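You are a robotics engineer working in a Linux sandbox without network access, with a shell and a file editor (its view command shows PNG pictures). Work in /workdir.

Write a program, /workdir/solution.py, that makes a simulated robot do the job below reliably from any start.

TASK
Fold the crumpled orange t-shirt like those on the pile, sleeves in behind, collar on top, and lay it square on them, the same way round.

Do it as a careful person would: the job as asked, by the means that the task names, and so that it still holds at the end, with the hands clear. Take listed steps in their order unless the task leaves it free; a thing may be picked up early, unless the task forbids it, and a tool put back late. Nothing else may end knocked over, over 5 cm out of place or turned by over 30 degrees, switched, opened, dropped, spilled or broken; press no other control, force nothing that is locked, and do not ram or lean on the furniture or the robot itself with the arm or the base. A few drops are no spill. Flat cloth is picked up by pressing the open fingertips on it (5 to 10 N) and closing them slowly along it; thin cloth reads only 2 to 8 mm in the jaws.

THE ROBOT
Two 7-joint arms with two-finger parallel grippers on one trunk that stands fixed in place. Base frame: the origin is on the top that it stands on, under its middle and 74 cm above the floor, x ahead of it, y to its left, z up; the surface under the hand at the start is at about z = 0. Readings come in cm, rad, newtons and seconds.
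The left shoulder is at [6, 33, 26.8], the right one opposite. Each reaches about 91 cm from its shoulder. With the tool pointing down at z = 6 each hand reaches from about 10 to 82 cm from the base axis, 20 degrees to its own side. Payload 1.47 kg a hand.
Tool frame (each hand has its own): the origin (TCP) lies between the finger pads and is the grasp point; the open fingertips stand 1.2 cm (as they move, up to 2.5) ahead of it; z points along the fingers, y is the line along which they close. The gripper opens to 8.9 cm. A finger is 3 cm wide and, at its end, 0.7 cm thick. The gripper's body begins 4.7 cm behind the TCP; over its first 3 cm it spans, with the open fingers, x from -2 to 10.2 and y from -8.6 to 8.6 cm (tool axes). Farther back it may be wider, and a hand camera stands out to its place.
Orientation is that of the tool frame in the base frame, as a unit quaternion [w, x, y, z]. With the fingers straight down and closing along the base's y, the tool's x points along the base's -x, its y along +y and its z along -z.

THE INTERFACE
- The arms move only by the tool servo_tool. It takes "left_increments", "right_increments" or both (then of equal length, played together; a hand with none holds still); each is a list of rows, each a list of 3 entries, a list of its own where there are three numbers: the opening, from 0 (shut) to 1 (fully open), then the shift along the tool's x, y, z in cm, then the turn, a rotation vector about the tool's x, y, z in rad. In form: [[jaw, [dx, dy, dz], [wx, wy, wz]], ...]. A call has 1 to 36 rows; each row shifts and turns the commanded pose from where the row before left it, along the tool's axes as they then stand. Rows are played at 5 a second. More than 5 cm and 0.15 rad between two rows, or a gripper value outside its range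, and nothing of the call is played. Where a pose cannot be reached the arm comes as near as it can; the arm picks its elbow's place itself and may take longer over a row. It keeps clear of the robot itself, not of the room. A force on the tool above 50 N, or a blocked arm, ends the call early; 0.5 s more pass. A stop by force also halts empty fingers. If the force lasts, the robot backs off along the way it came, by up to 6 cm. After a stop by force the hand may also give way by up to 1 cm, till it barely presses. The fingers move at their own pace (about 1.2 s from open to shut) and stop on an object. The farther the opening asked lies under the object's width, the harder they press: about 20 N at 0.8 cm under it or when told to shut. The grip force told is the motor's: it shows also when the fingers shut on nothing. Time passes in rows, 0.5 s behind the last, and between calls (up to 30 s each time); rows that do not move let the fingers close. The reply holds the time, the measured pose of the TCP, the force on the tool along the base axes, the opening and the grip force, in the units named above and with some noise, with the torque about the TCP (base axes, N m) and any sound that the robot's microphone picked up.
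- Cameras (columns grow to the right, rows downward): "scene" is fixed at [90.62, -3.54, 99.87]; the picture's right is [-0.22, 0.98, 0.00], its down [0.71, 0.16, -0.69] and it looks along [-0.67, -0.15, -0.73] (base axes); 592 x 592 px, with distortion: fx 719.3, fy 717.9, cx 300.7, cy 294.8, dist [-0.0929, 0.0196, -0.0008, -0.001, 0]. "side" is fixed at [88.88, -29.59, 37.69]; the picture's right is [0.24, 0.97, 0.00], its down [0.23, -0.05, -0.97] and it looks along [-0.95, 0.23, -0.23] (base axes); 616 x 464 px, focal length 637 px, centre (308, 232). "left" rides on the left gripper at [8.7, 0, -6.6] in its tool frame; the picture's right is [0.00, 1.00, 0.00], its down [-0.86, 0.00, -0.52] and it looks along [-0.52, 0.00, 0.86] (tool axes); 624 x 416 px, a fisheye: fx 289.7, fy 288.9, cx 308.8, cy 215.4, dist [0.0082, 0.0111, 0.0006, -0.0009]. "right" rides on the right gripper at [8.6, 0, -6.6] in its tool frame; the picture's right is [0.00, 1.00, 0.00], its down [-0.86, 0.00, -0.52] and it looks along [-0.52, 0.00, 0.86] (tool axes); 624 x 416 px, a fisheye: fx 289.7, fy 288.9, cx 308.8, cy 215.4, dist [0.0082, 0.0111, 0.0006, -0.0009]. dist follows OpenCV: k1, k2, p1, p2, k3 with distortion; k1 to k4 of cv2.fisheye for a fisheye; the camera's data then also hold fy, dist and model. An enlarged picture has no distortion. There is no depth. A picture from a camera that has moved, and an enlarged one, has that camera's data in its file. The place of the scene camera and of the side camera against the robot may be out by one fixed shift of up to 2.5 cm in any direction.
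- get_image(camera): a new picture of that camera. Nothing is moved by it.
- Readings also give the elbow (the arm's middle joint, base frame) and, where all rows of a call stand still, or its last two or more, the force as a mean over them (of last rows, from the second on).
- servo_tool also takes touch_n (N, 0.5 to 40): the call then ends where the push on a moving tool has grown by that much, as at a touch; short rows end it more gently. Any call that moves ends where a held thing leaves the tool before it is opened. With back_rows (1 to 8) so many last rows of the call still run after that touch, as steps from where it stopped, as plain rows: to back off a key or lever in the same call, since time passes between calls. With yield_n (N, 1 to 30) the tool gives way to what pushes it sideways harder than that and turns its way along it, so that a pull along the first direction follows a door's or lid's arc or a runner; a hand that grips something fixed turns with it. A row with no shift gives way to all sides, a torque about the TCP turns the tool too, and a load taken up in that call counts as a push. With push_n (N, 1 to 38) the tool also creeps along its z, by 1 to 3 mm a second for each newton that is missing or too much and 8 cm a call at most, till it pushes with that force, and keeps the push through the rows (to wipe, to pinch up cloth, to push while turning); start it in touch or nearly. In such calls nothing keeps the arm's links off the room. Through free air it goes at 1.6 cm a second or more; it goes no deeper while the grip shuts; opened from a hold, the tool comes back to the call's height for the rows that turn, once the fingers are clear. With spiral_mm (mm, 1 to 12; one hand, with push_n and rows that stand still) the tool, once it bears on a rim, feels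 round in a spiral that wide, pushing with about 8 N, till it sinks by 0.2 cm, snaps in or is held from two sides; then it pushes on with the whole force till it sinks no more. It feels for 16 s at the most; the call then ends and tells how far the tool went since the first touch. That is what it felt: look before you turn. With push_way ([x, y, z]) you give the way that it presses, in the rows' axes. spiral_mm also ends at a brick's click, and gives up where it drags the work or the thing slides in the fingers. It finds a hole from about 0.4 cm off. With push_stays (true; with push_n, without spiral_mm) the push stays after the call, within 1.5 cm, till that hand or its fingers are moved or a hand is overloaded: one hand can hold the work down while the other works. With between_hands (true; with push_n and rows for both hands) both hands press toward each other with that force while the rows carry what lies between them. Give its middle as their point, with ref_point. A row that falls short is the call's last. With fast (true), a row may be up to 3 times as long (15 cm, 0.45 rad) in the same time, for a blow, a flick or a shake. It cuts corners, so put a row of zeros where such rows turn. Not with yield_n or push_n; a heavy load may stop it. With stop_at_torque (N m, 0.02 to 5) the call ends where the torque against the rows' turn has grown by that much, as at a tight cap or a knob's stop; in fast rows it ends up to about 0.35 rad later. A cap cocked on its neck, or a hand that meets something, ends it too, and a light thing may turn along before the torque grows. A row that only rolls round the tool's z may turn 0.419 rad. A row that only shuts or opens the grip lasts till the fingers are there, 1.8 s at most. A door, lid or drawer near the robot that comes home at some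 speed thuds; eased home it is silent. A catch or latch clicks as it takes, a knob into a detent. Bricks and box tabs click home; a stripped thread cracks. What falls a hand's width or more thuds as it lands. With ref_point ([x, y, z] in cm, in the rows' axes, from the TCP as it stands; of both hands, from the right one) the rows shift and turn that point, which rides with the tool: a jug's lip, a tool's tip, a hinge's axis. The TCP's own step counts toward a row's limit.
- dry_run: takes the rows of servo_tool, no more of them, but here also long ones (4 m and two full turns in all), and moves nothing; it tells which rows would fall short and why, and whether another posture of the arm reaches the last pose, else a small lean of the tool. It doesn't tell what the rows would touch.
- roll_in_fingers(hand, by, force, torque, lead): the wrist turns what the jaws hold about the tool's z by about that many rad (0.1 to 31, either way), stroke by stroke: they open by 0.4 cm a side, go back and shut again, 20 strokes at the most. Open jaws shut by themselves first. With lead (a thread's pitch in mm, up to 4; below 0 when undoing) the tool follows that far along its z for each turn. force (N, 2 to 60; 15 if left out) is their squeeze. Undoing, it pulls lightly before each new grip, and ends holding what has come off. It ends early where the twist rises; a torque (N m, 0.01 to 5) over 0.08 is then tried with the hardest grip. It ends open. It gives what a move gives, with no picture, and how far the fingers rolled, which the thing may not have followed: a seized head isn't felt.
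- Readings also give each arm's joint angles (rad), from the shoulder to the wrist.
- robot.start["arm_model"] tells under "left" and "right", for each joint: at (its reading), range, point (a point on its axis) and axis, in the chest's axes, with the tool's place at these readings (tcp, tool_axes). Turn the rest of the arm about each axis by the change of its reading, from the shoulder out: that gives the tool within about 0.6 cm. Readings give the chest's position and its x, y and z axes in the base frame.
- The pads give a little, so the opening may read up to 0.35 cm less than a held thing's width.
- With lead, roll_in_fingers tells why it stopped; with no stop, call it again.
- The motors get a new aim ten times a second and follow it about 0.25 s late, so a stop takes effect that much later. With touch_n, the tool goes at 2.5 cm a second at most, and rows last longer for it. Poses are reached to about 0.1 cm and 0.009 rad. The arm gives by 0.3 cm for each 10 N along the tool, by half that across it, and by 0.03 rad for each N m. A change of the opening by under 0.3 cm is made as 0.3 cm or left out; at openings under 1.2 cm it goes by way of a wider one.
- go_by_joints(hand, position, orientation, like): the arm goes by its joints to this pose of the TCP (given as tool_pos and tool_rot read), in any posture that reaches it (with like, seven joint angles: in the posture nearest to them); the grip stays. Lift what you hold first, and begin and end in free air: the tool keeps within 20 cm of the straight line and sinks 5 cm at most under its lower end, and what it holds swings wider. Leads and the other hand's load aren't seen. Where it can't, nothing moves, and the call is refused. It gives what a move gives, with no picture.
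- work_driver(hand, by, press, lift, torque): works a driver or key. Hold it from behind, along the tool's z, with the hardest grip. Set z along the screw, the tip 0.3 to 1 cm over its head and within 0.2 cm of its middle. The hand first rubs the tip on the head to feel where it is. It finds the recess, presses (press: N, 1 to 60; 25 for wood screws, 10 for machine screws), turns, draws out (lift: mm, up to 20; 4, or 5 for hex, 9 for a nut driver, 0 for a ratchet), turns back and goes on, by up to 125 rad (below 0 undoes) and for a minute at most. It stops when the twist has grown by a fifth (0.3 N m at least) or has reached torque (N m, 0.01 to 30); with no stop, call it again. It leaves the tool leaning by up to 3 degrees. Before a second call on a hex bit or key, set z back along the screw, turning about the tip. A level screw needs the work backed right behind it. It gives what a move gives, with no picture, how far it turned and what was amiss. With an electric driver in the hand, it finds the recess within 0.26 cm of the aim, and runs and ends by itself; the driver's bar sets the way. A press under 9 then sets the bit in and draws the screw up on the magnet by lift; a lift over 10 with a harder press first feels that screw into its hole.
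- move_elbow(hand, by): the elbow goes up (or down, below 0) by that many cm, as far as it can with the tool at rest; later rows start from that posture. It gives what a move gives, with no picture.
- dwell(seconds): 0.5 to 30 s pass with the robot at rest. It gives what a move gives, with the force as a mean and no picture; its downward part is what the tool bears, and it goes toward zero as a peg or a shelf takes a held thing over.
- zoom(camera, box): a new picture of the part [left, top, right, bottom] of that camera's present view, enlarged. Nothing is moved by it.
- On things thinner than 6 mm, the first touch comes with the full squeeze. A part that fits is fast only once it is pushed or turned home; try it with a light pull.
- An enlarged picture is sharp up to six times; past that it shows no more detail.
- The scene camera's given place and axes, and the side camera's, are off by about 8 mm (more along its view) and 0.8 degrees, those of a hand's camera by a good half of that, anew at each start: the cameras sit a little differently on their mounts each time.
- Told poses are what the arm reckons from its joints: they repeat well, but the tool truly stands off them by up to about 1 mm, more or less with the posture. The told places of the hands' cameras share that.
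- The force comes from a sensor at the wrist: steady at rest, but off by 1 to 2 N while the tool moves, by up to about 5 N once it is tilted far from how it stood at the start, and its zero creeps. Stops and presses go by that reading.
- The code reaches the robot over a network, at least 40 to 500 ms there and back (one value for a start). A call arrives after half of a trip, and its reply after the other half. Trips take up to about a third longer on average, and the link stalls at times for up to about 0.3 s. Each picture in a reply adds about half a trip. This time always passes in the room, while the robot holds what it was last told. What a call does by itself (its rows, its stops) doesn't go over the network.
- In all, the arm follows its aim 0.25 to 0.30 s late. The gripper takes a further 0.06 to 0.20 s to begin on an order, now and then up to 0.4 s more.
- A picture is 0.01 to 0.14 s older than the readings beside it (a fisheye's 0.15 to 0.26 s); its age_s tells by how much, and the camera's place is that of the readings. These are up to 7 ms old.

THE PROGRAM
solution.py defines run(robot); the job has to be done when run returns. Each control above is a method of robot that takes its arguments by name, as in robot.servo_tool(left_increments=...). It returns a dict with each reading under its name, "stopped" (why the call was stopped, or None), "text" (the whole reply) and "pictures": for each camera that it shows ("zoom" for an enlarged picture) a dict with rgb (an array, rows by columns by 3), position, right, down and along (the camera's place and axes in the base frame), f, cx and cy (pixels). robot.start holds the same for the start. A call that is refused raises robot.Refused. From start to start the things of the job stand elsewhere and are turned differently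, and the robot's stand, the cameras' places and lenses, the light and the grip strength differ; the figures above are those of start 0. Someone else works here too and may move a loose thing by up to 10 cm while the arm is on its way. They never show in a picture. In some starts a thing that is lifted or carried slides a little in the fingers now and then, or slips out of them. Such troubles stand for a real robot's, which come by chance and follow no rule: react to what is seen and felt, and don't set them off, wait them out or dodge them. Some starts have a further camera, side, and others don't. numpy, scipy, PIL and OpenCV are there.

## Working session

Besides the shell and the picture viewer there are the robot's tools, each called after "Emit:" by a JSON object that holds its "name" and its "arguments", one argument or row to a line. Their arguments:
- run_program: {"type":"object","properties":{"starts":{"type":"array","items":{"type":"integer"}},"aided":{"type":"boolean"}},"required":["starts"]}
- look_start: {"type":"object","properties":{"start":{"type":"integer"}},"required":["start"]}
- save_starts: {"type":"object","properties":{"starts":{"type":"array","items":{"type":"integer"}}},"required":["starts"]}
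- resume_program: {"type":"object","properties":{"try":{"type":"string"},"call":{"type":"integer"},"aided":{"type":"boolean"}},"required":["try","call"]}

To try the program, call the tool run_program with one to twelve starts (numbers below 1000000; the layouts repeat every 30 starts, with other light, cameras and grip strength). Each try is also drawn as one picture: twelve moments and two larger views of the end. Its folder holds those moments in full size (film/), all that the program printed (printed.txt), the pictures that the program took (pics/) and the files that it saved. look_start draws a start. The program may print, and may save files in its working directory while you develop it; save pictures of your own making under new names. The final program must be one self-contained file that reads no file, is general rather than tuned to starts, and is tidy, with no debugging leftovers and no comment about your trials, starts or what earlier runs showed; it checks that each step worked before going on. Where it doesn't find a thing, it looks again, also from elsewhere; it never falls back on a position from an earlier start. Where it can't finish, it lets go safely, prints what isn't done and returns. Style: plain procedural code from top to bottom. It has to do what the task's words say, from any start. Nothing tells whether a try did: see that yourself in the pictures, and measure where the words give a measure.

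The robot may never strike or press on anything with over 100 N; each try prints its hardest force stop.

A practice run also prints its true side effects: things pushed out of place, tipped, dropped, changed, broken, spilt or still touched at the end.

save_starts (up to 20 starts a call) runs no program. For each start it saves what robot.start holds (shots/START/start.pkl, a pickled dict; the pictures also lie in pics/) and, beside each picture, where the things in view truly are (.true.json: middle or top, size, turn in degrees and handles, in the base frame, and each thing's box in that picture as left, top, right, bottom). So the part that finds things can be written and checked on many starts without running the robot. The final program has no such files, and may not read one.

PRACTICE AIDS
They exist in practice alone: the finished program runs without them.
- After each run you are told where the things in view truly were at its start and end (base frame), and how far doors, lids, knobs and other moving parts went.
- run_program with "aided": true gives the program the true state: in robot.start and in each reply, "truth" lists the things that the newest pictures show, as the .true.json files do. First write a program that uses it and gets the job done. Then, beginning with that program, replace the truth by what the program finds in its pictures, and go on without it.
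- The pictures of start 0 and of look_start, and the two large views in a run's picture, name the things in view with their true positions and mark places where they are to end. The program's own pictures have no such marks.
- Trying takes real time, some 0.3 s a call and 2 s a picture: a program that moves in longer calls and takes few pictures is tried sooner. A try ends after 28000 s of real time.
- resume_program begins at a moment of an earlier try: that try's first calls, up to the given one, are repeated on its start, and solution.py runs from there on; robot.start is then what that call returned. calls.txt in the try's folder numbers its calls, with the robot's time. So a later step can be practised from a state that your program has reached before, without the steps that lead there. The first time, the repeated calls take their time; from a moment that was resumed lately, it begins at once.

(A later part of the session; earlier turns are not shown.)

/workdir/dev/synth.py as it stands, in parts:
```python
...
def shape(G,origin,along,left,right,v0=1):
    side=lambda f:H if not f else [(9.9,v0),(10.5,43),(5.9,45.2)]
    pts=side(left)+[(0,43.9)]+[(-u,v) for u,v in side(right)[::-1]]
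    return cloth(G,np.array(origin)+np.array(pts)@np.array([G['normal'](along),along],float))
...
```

View /workdir/dev/b.png

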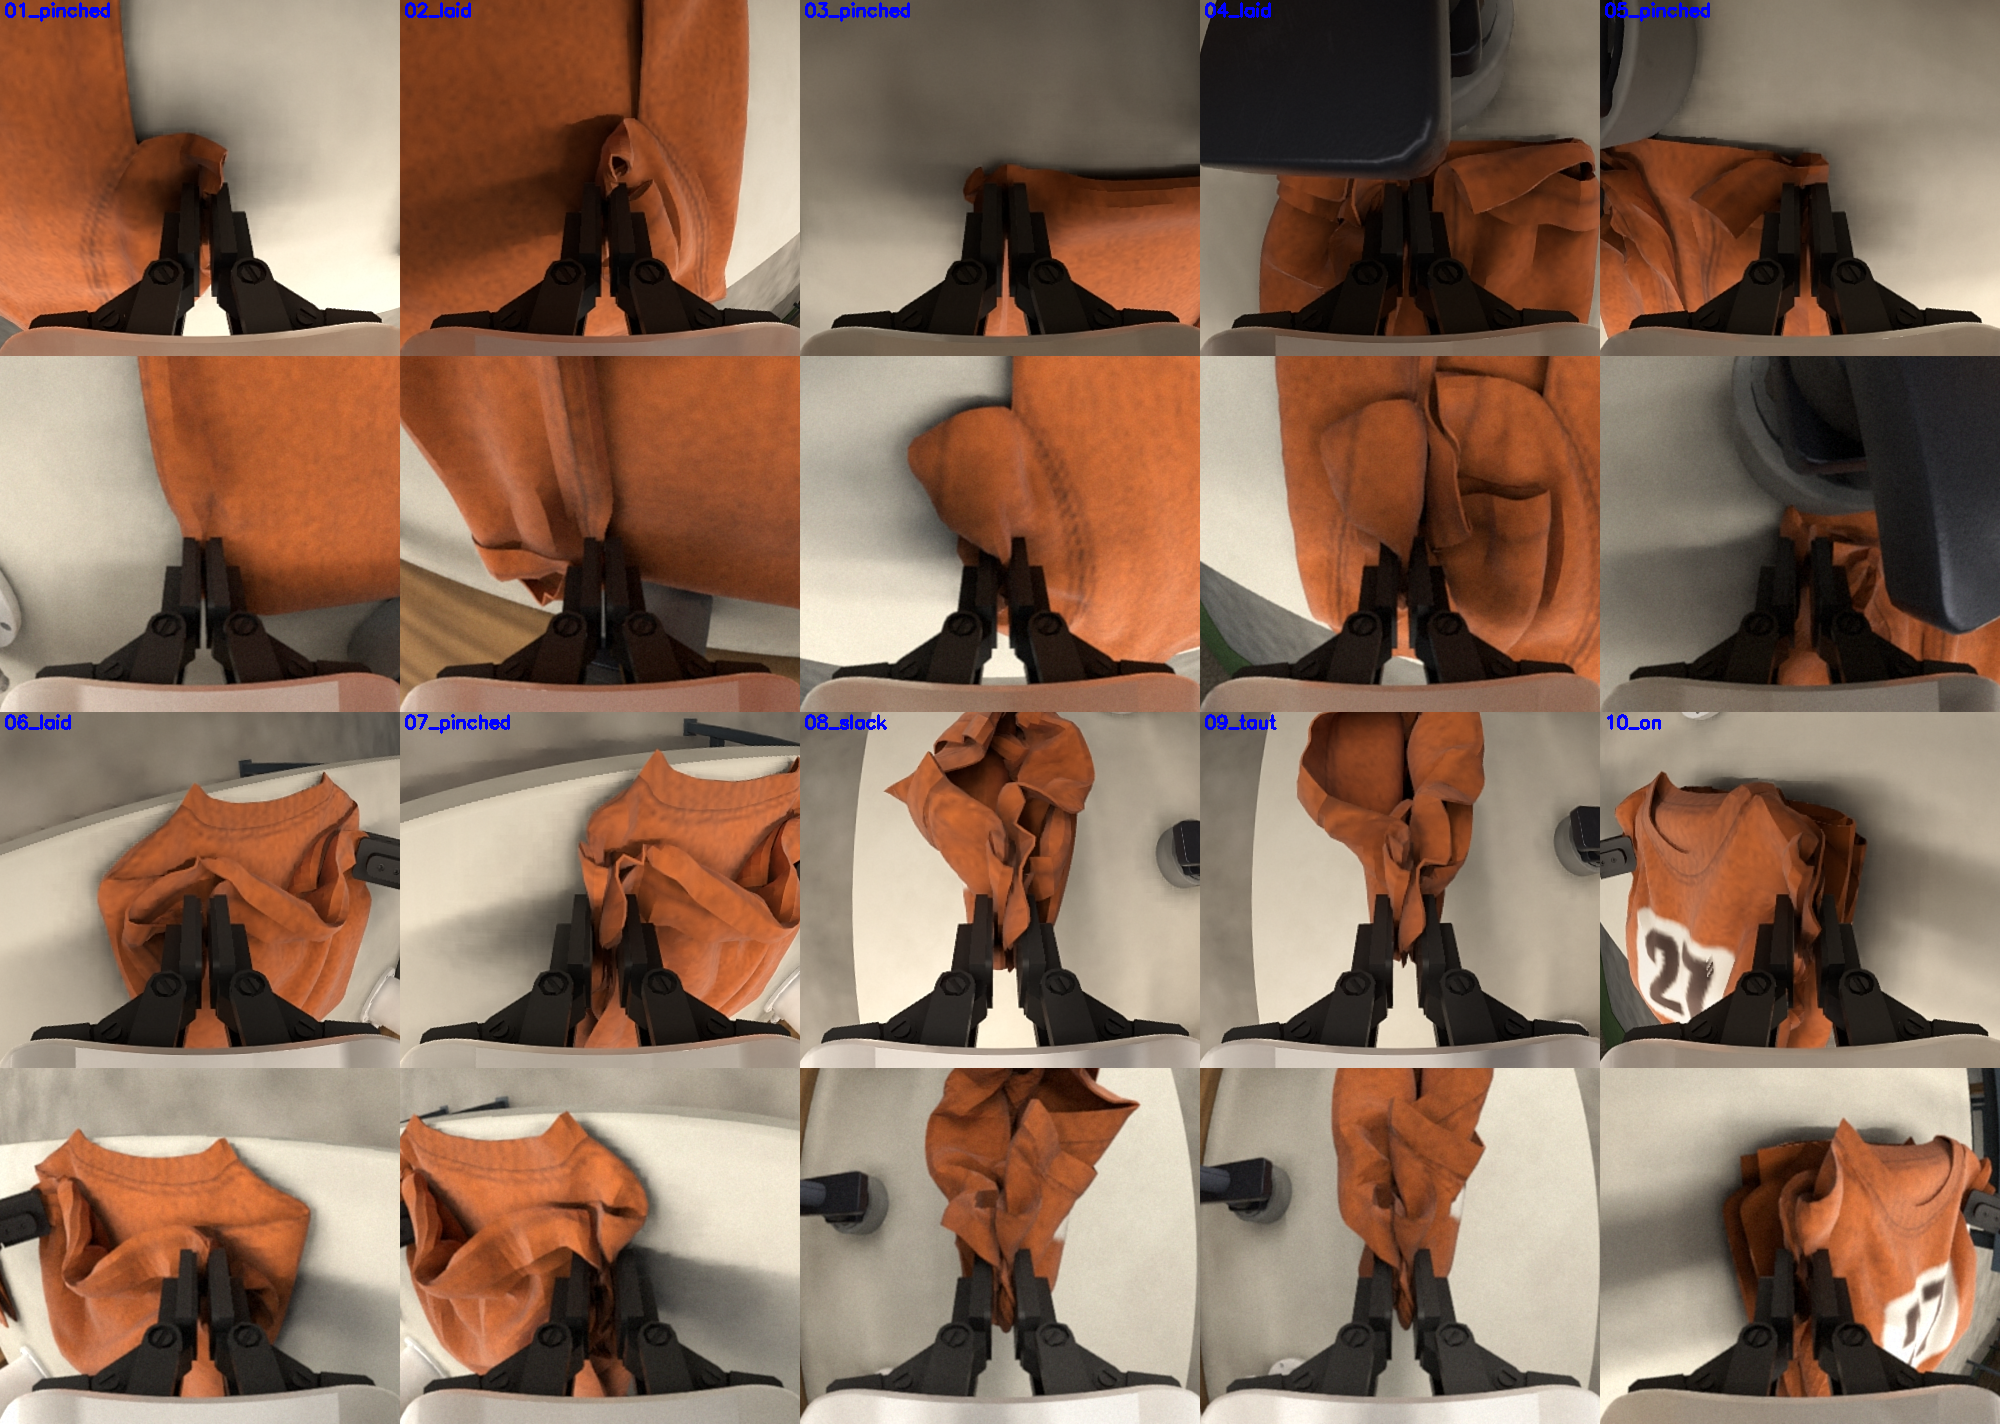

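View /workdir/dev/a.png

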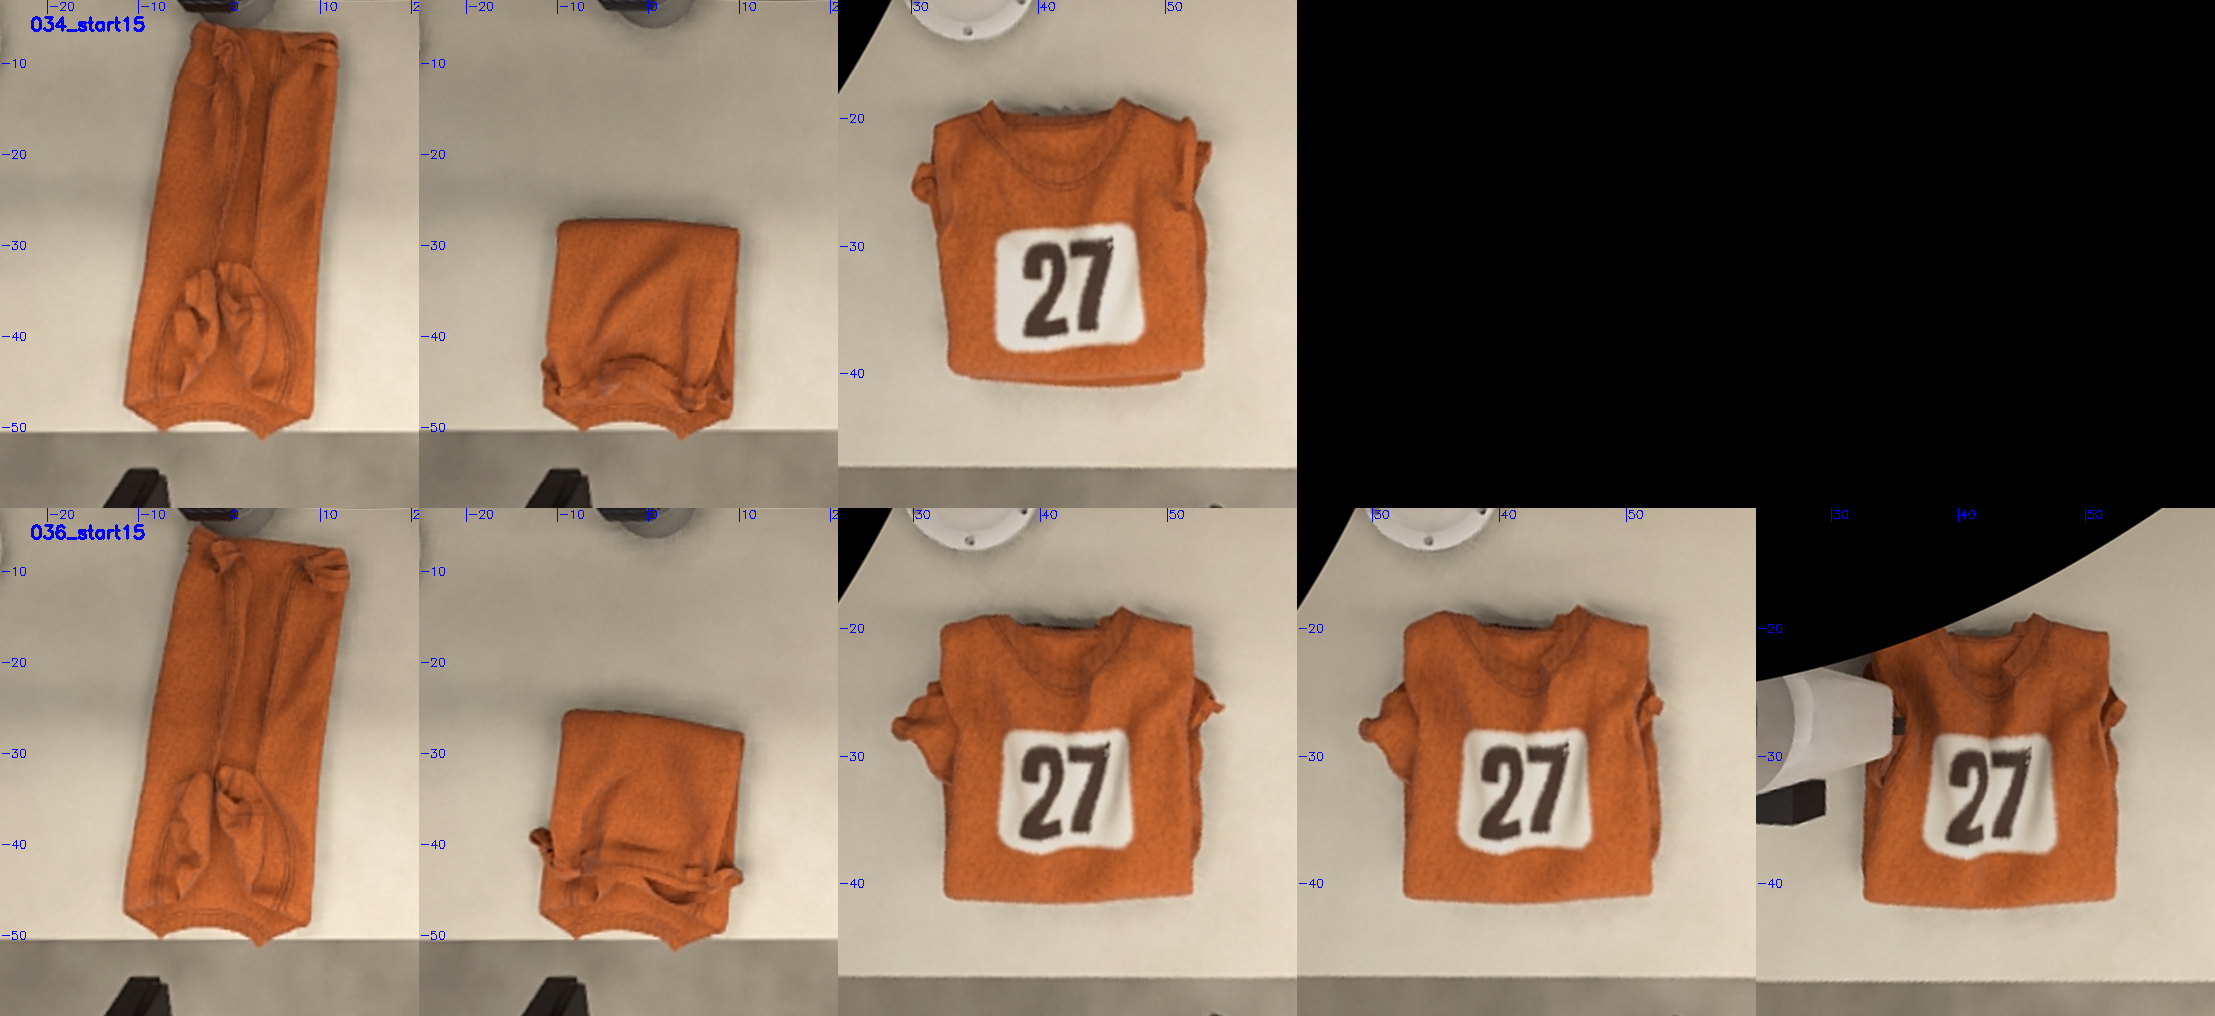

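```bash
cd /workdir; cat dev/bk.py; ls -d runs/029*; python3 dev/bk.py 029; python3 -c "
import cv2; print(cv2.imread('dev/a.png').shape)"
```

```text
"""bk.py RUN [starts]: enlarged flat, one side, strip, halved and pile pictures -> dev/a.png"""
import sys,glob,cv2,numpy as np,json,re,os
sys.path.insert(0,'/workdir/dev'); from big import view; from cam import load
rows=[]; S=float(os.environ.get('S',0.16)); FROM=int(os.environ.get('FROM',0))
num=lambda d:int(d.split('start')[-1].split('_')[0])
for d in sorted(glob.glob('/workdir/runs/'+sys.argv[1]+'*'),key=num):
    if sys.argv[2:] and str(num(d)) not in sys.argv[2:]: continue
    L=open(d+'/log.txt').read(); st=re.findall(r'LOOK \d+ (\w+) area',L)
    if 'one_side' not in st: continue
    allp=[(f,load(f)) for f in sorted(glob.glob(d+'/pics/*_left.png')+glob.glob(d+'/pics/*_right.png')) if '/000_' not in f]
    ps=[p for f,p in allp if 'left' in f[-9:] and abs(p['position'][1]-15)<2 and p['position'][2]>50 and abs(p['position'][0]-30)<2][1:]
    k=len(st)-1-st[::-1].index('one_side'); idx=list(range(k-1,min(len(st),k+3)))[FROM:]
    ims=[view(ps[i],1.2,3,59,*((-29,27) if i-k<0 else (-29,20) if i-k<1 else (-20,16)),S) for i in idx]
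    if 'on pile' in L:
        pl=re.findall(r"\] pile \{'middle': (\[[^\]]*\])",L.split('on pile')[0]); c=np.array(eval(pl[-1]))
        last=max(i for i,(f,p) in enumerate(allp) if p is ps[-1])
        after=[p for f,p in allp[last+2:] if p["position"][2]>40]
        for p in after[:1]: ims.append(view(p,6,c[0]-28,c[0]+28,c[1]-20,c[1]+20,S))
        if c[1]<0 and after[2:]:
            c=json.load(open('/workdir/dev/piles.json'))[str(num(d)%30)] or [4.3,-55]
            ims.append(view(after[-1],6,c[0]-28,c[0]+28,c[1]-22,c[1]+18,S))
    im=np.hstack([i[:int(56/S)-1] for i in ims]); cv2.putText(im,str(num(d)),(40,40),0,.8,(255,0,0),2); rows.append(im)
w=max(r.shape[1] for r in rows)
cv2.imwrite('/workdir/dev/a.png',np.vstack([np.pad(r,((0,0),(0,w-r.shape[1]),(0,0))) for r in rows]))
runs/029_start0
runs/029_start11
runs/029_start13
runs/029_start15
runs/029_start19
runs/029_start2
runs/029_start31
runs/029_start33
runs/029_start34
runs/029_start36
runs/029_start44
runs/029_start5
(1745, 1607, 3)
```

```bash
cd /workdir; grep -n "^def " dev/p4_029.py; sed -n '/^def fold_in_half/,/^def place_in_reach/p' dev/p4_029.py
```

```text
3:def begin(robot):
14:def note_things(pile, clutter):
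24:def survey():
43:def middle_for(width):
49:def out_of_bounds(place):
54:def draw_out(cloth, corners):
78:def level_stations(path, width, turn=0.0):
84:def lifting_try(cost, grips, top):
93:def hang_up(chosen):
105:def lay_down(routes, wipe=(0, 0), **pace):
111:def lay_short(width):
120:def hang_by_corners(corners):
142:def hem_grips(cloth, left, right, opening, height=0.0, margin=0.5):
159:def long_path():
168:def print_shows():
178:def turn_about(width, way):
197:def hang_by_hem(cloth, pairs):
219:def hem_pairs(cloth, hems):
230:def open_further(cloth, corners, hems):
243:def fold(holds, line, way):
262:def fold_side(cloth, shirt, sign, at_hem, at_collar):
276:def first_fold(cloth, shirt):
290:def side_grips(cloth, middle, across, opening, height):
296:def release_sides(wipe):
301:def fold_in_half(cloth, strip):
329:def turn_packet(packet, turn):
359:def moving_tries(cloth, packet, fold_at, along, level):
386:def put_on_pile(cloth, packet):
404:def place_in_reach(pile):
410:def push_pile(goal, axis):
445:def find_pile_again():
453:def slide_pile(goal, axes):
463:def put_away(cloth, packet):
479:def fits(box, width, length):
483:def next_step(cloth):
525:def run(robot):
def fold_in_half(cloth, strip):
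    """Folds the strip's collar half onto its hem half. The hands roll by half a turn, so that the collar lands flat."""
    along, tries = strip["along"], []
    across = normal(along) * np.sign(along[0])
    for back in P["half back"]:
        middle = strip["middle"] + (strip["length"] / 2 - back) * along
        grips = side_grips(cloth, middle, across, P["half"], 0.3)
        lift = P["collar half"] + 0.3 * (strip["length"] - 43.7) - back
        path = [(0, 0.45 * lift), (0, lift), (-0.4 * lift, lift), (-0.95 * lift, 0.5 * lift + 1.5), (-1.3 * lift, 6),
                (-1.3 * lift - P["pull"], P["half drop"])]
        stations = {}
        for hand, grip in grips.items():
            out, roll = -grip["way"], 180 * np.sign(normal(along) @ grip["way"])
            stations[hand] = [[*(grip["end"] + ahead * along + P["half taut"] * out), z, share * roll,
                               *(P["half lean"] * out + P["half hang"] * (ahead < -0.5 * lift) * along)]
                              for (ahead, z), share in zip(path, P["shares"])]
        tries.append((0.7 * back + 5 * max(out_of_bounds(grip["start"]) for grip in grips.values()), grips, stations))
    chosen = best_plan(tries)
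    if chosen:
        if pinch(chosen):
            carry(chosen, 0, 2, step=3, turn=8)
            log("lifted", truth_now())  #DEV
            carry(chosen, 2, step=3, turn=8)
            log("laid", truth_now())  #DEV
        release_sides(P["half wipe"])
    return chosen is not None


def turn_packet(packet, turn):
    """Turns the folded shirt on the table, and slides it to the middle, under the open fingertips of both hands."""
    goal, options = np.array([min(34, W["end"] - 21), middle_for(36)]), {hand: [] for hand in HANDS}
    shares = np.linspace(0, 1, 5)
    for hand in HANDS:
        first = 90 * SIDE[hand] - turn / 2
        tilts = np.zeros((len(shares), 8, 7))
        for k, share in enumerate(shares):
            tilts[k, 2 + k, 4:6] = 10 * heading(first + share * turn)
        for yaw in first % 180 + np.array([-180, 0, 180, 360]):
            sweep = []
            for share in shares:
                out = heading(first + share * turn)
                place = (1 - share) * packet["middle"] + share * goal + P["turn r"] * out
                sweep.append(np.r_[place, 2.4, yaw + share * turn, (13 + 22 * out[0]) * out, 0.9])
            route = [changed((pose_of(hand) + sweep[0]) / 2, z=28), raised(sweep[0], 9), *sweep, raised(sweep[-1], 9)]
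            ways = np.concatenate([leeway(FREE, LEANING, *[FIXED] * len(shares), LEANING), tilts])
            options[hand].append((route, ways, abs(yaw - pose_of(hand)[3]) / 400))
    chosen = choose(options)
    log("  plan turn %.1f" % chosen["room"], chosen["explain"])  #DEV
    routes = chosen["routes"]
    if chosen["room"] < 0.3 or not move({hand: routes[hand][:2] for hand in HANDS}, step=9, turn=16, fast=True):
        return False
    move({hand: routes[hand][2] for hand in HANDS}, step=4)
    move({hand: pose_of(hand) for hand in HANDS}, rows=6, push_n=P["turn n"])
    move({hand: [changed(pose, z=pose_of(hand)[2] + P["turn up"]) for pose in routes[hand][2:7]] for hand in HANDS}, step=2, turn=6)
    move({hand: routes[hand][7] for hand in HANDS})
    return True


def moving_tries(cloth, packet, fold_at, along, level):
    """Tries at taking the folded shirt by its sides, near the collar, and laying it on a level with its fold at a place."""
    back, tries = -packet["along"], []
    free = min(W["shirt"]["length"] - packet["length"] - P["hem spare"], packet["length"] - 6.5)
    log("  free", free, W["shirt"]["length"], packet["length"])  #DEV
    start = packet["middle"] + (edge_along(cloth["depth"], packet["middle"], back) - free) * back
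    least = (bearing(along) - bearing(packet["along"]) + 180) % 360 - 180
    end, last = fold_at + free * along, bearing(along * np.sign(along[0]))
    for turn in (least, least - 360 * np.sign(least))[:1 + (abs(least) > 120)]:
        first, high = last - turn, level + free + 8
        grips = side_grips(cloth, start, heading(90 + first), P["scoop"], 1.3)
        left, right = (grips[hand]["end"] for hand in HANDS)
        middle, width = (left + right) / 2, np.linalg.norm(left - right) + P["taut"]
        hang, over = middle + 0.5 * free * back, fold_at - P["over"] * along
        path = [(*(middle + 0.1 * free * back), 0.55 * free, first, 0), (*hang, high - 3, first + 0.1 * turn, 0),
                (32, 0.75 * hang[1] + 0.25 * over[1], high, first + 0.7 * turn, 0), (*over, high - 2, last, 0),
                (*over, level + free + 1, last, 0), (*(end - 0.85 * free * along), level + 2 + 0.8 * free, last, 0),
                (*(end - 0.4 * free * along), level + 2.5 + 0.45 * free, last, 0), (*end, level + 3, last, 0)]
        stations = level_stations(path, width, -first)
        leans = [P["hang lean"]] * 8 if along[0] < 0 else [0, 0, 10, 20, 18, 5, -12, -P["far lean"]]
        for hand in HANDS:
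            for station, (_, _, _, angle, _), lean in zip(stations[hand], path, leans):
                station[4:] = 18 * SIDE[hand] * heading(90 + angle) + lean * heading(angle)
        tries.append((abs(turn) / 180, grips, stations))
    return tries


def put_on_pile(cloth, packet):
    """Lays the folded shirt on the pile and strokes its sides out. False if it can't be taken."""
    pile = W["pile"]
    fold_at = pile["middle"] - pile["length"] / 2 * pile["along"]
    chosen = best_plan(moving_tries(cloth, packet, fold_at, pile["along"], pile["top"]))
    if chosen is None:
        return False
    held = pinch(chosen)
    laid = held and carry(chosen, 0, 4, step=4) and carry(chosen, 4, step=2.5)
    if laid:
        move({hand: raised(pose_of(hand), -2) for hand in HANDS}, step=0.5, touch_n=2)
        log("on pile", truth_now())  #DEV
    elif held:
        move({hand: chosen["routes"][hand][5:2:-1] for hand in HANDS}, step=3)
    release_sides(P["packet wipe"])
    return laid


def place_in_reach(pile):
```

View /workdir/dev/a.png

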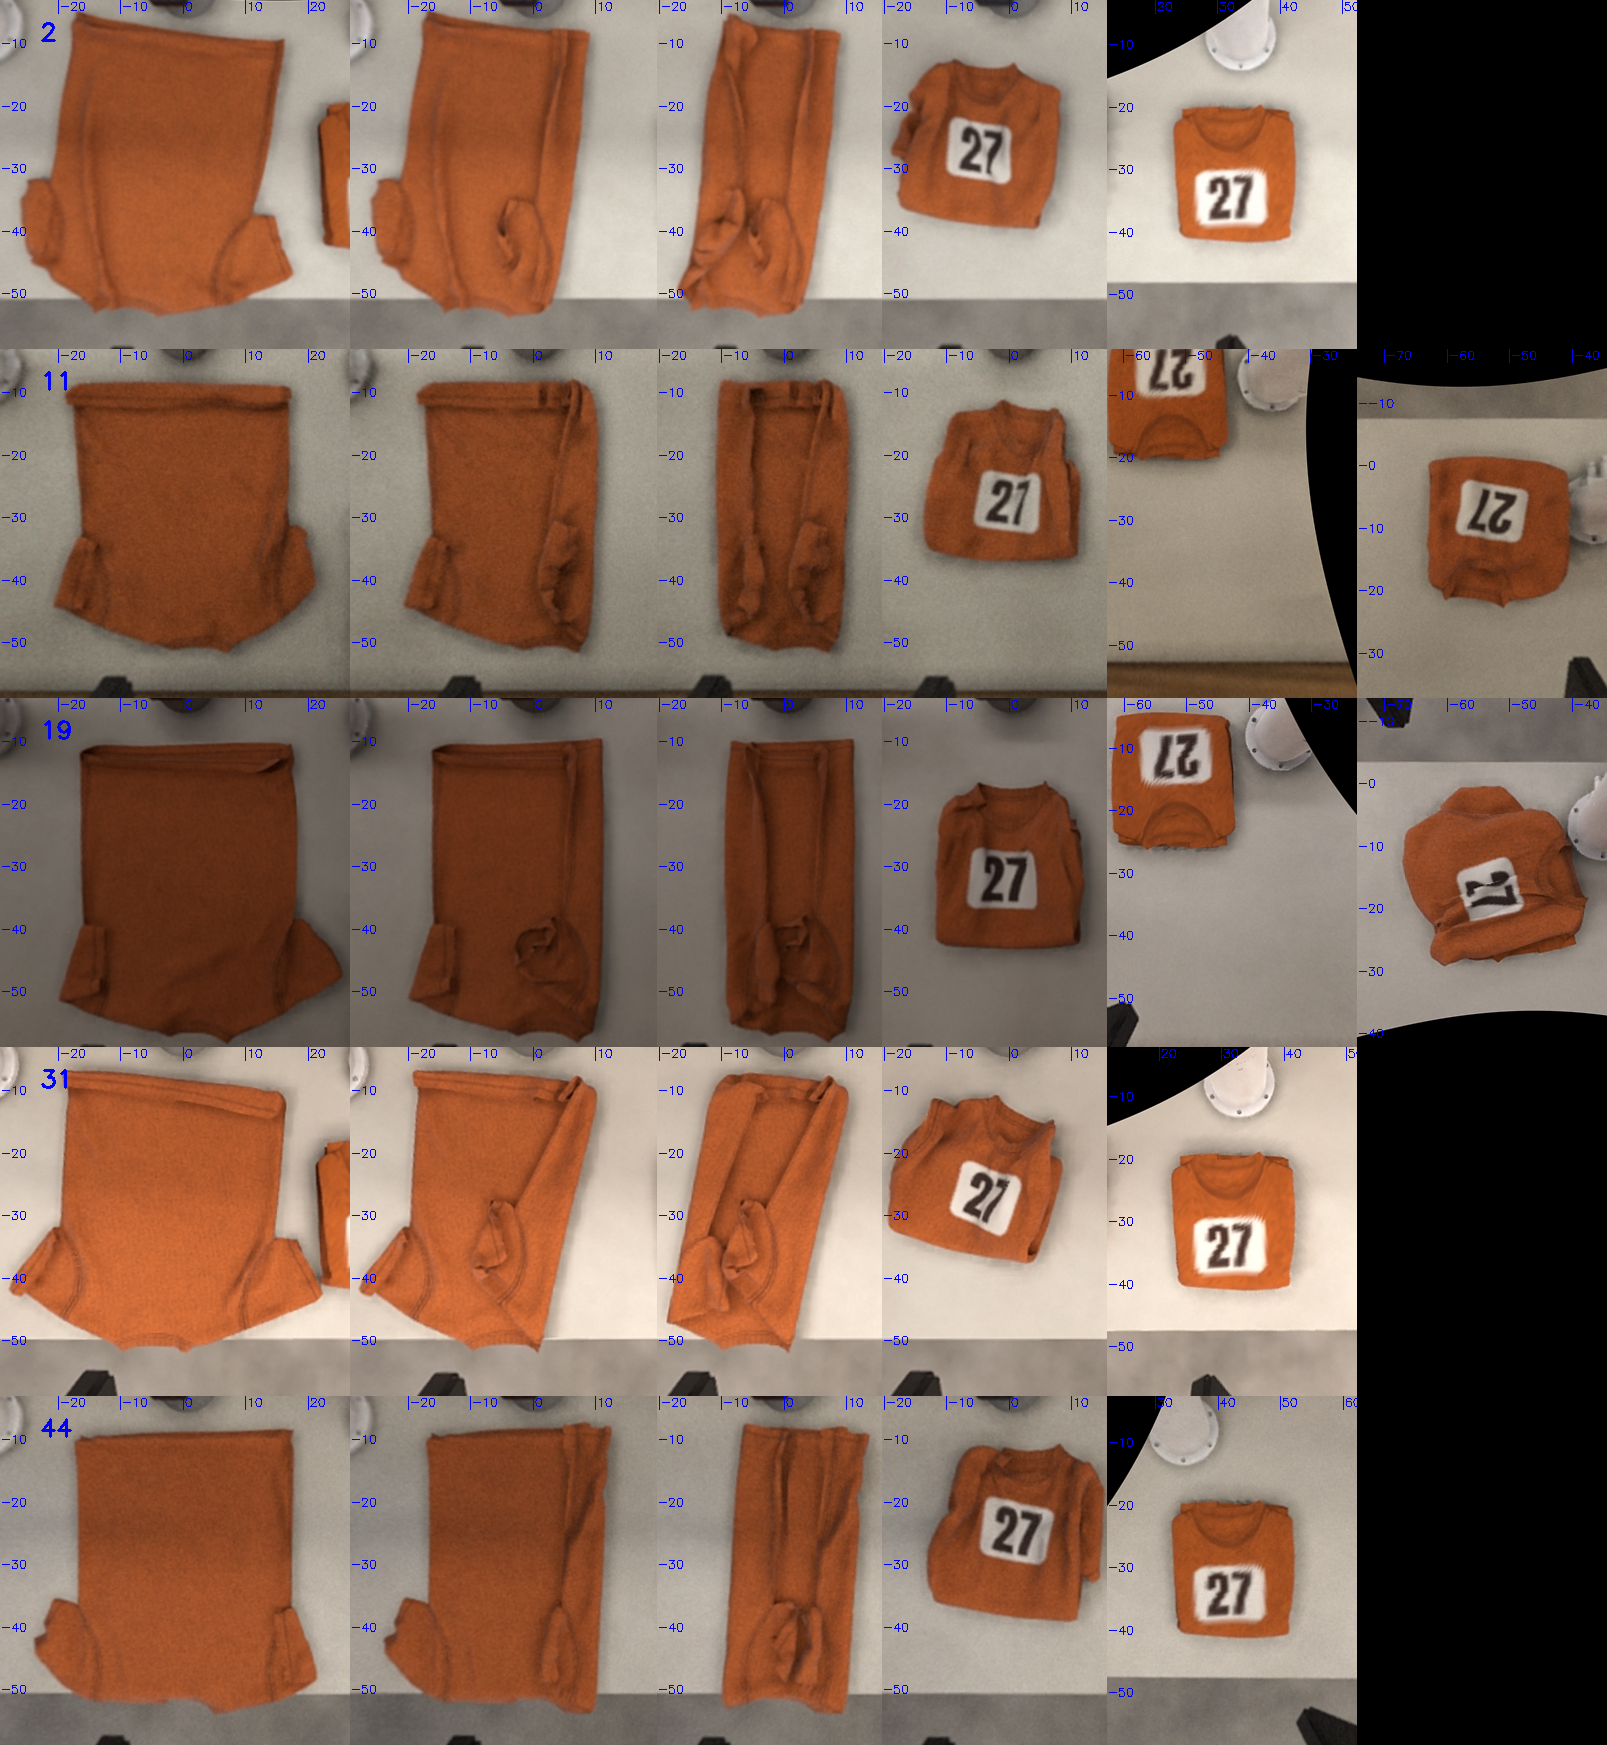

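```bash
cd /workdir; FROM=2 S=0.14 python3 dev/bk.py 030; python3 -c "
import cv2,numpy as np
a=cv2.imread('dev/a.png'); print(a.shape)
h=399; n=a.shape[0]//h
rows=[a[i*h:(i+1)*h,:820] for i in range(n)]
while len(rows)%3: rows.append(rows[0]*0)
cv2.imwrite('dev/a.png',np.vstack([np.hstack(rows[i:i+3]) for i in range(0,len(rows),3)]))"; grep -h "^P.update\|^P = " -A2 runs/030_start15/solution.py | head -20
```

```text
(3980, 1088, 3)
P = {"margin": 0.5, "closing": 3, "release": 0.45, "sleeve": 4.2, "hem": 3.4, "half": 4.2, "packet": 3.0, "lean": 25, "bend": 0.3, "drop": 2.0,
     "slack": 3.0, "wipe": 2.5, "flat": 0.8, "lax": 1.4, "over": 1.0, "lay lean": 0, "steps": 17, "hem x": 11.0, "corner": 2.8, "taper": 1.2,
     "collar first": 1, "collar half": 25.2, "half margin": 0.6, "half drop": 3.5, "half wipe": 2.5, "packet margin": 0.5, "packet wipe": 3,
--
P.update({"hem x": 8.7, "top x": 7.0, "top z": 45, "hem z": 2, "slant": 25, "packet length": 22.8, "half back": [4, 5.5, 7], "loss": 1.0, "half": 3.6, "half drop": 3.2, "half hang": 15,
     "half lean": 28, "hem spare": 3.3, "collar spare": 6, "shift": 0.0, "over": 1.2, "pile lean": 40, "pile hang": 15, "scoop": 4.4, "sink": 2.5, "grip end": 0, "crease spare": 4.2, "pile y": 33, "steps": 15})
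VARIANTS = {}
--
P.update({"force": 1, "keep": 1, "steps": 14})
VARIANTS = {2: {"hem z": 7, "grip end": -1}, 3: {"pile lean": 25}, 7: {"hem z": 7, "scoop": 3.6}, 8: {"grip end": -1, "pile lean": 25},
            13: {"hem z": 7}, 4: {"hem z": 7}, 17: {"pile lean": 25}, 6: {"hem z": 7, "scoop": 3.6}}
```

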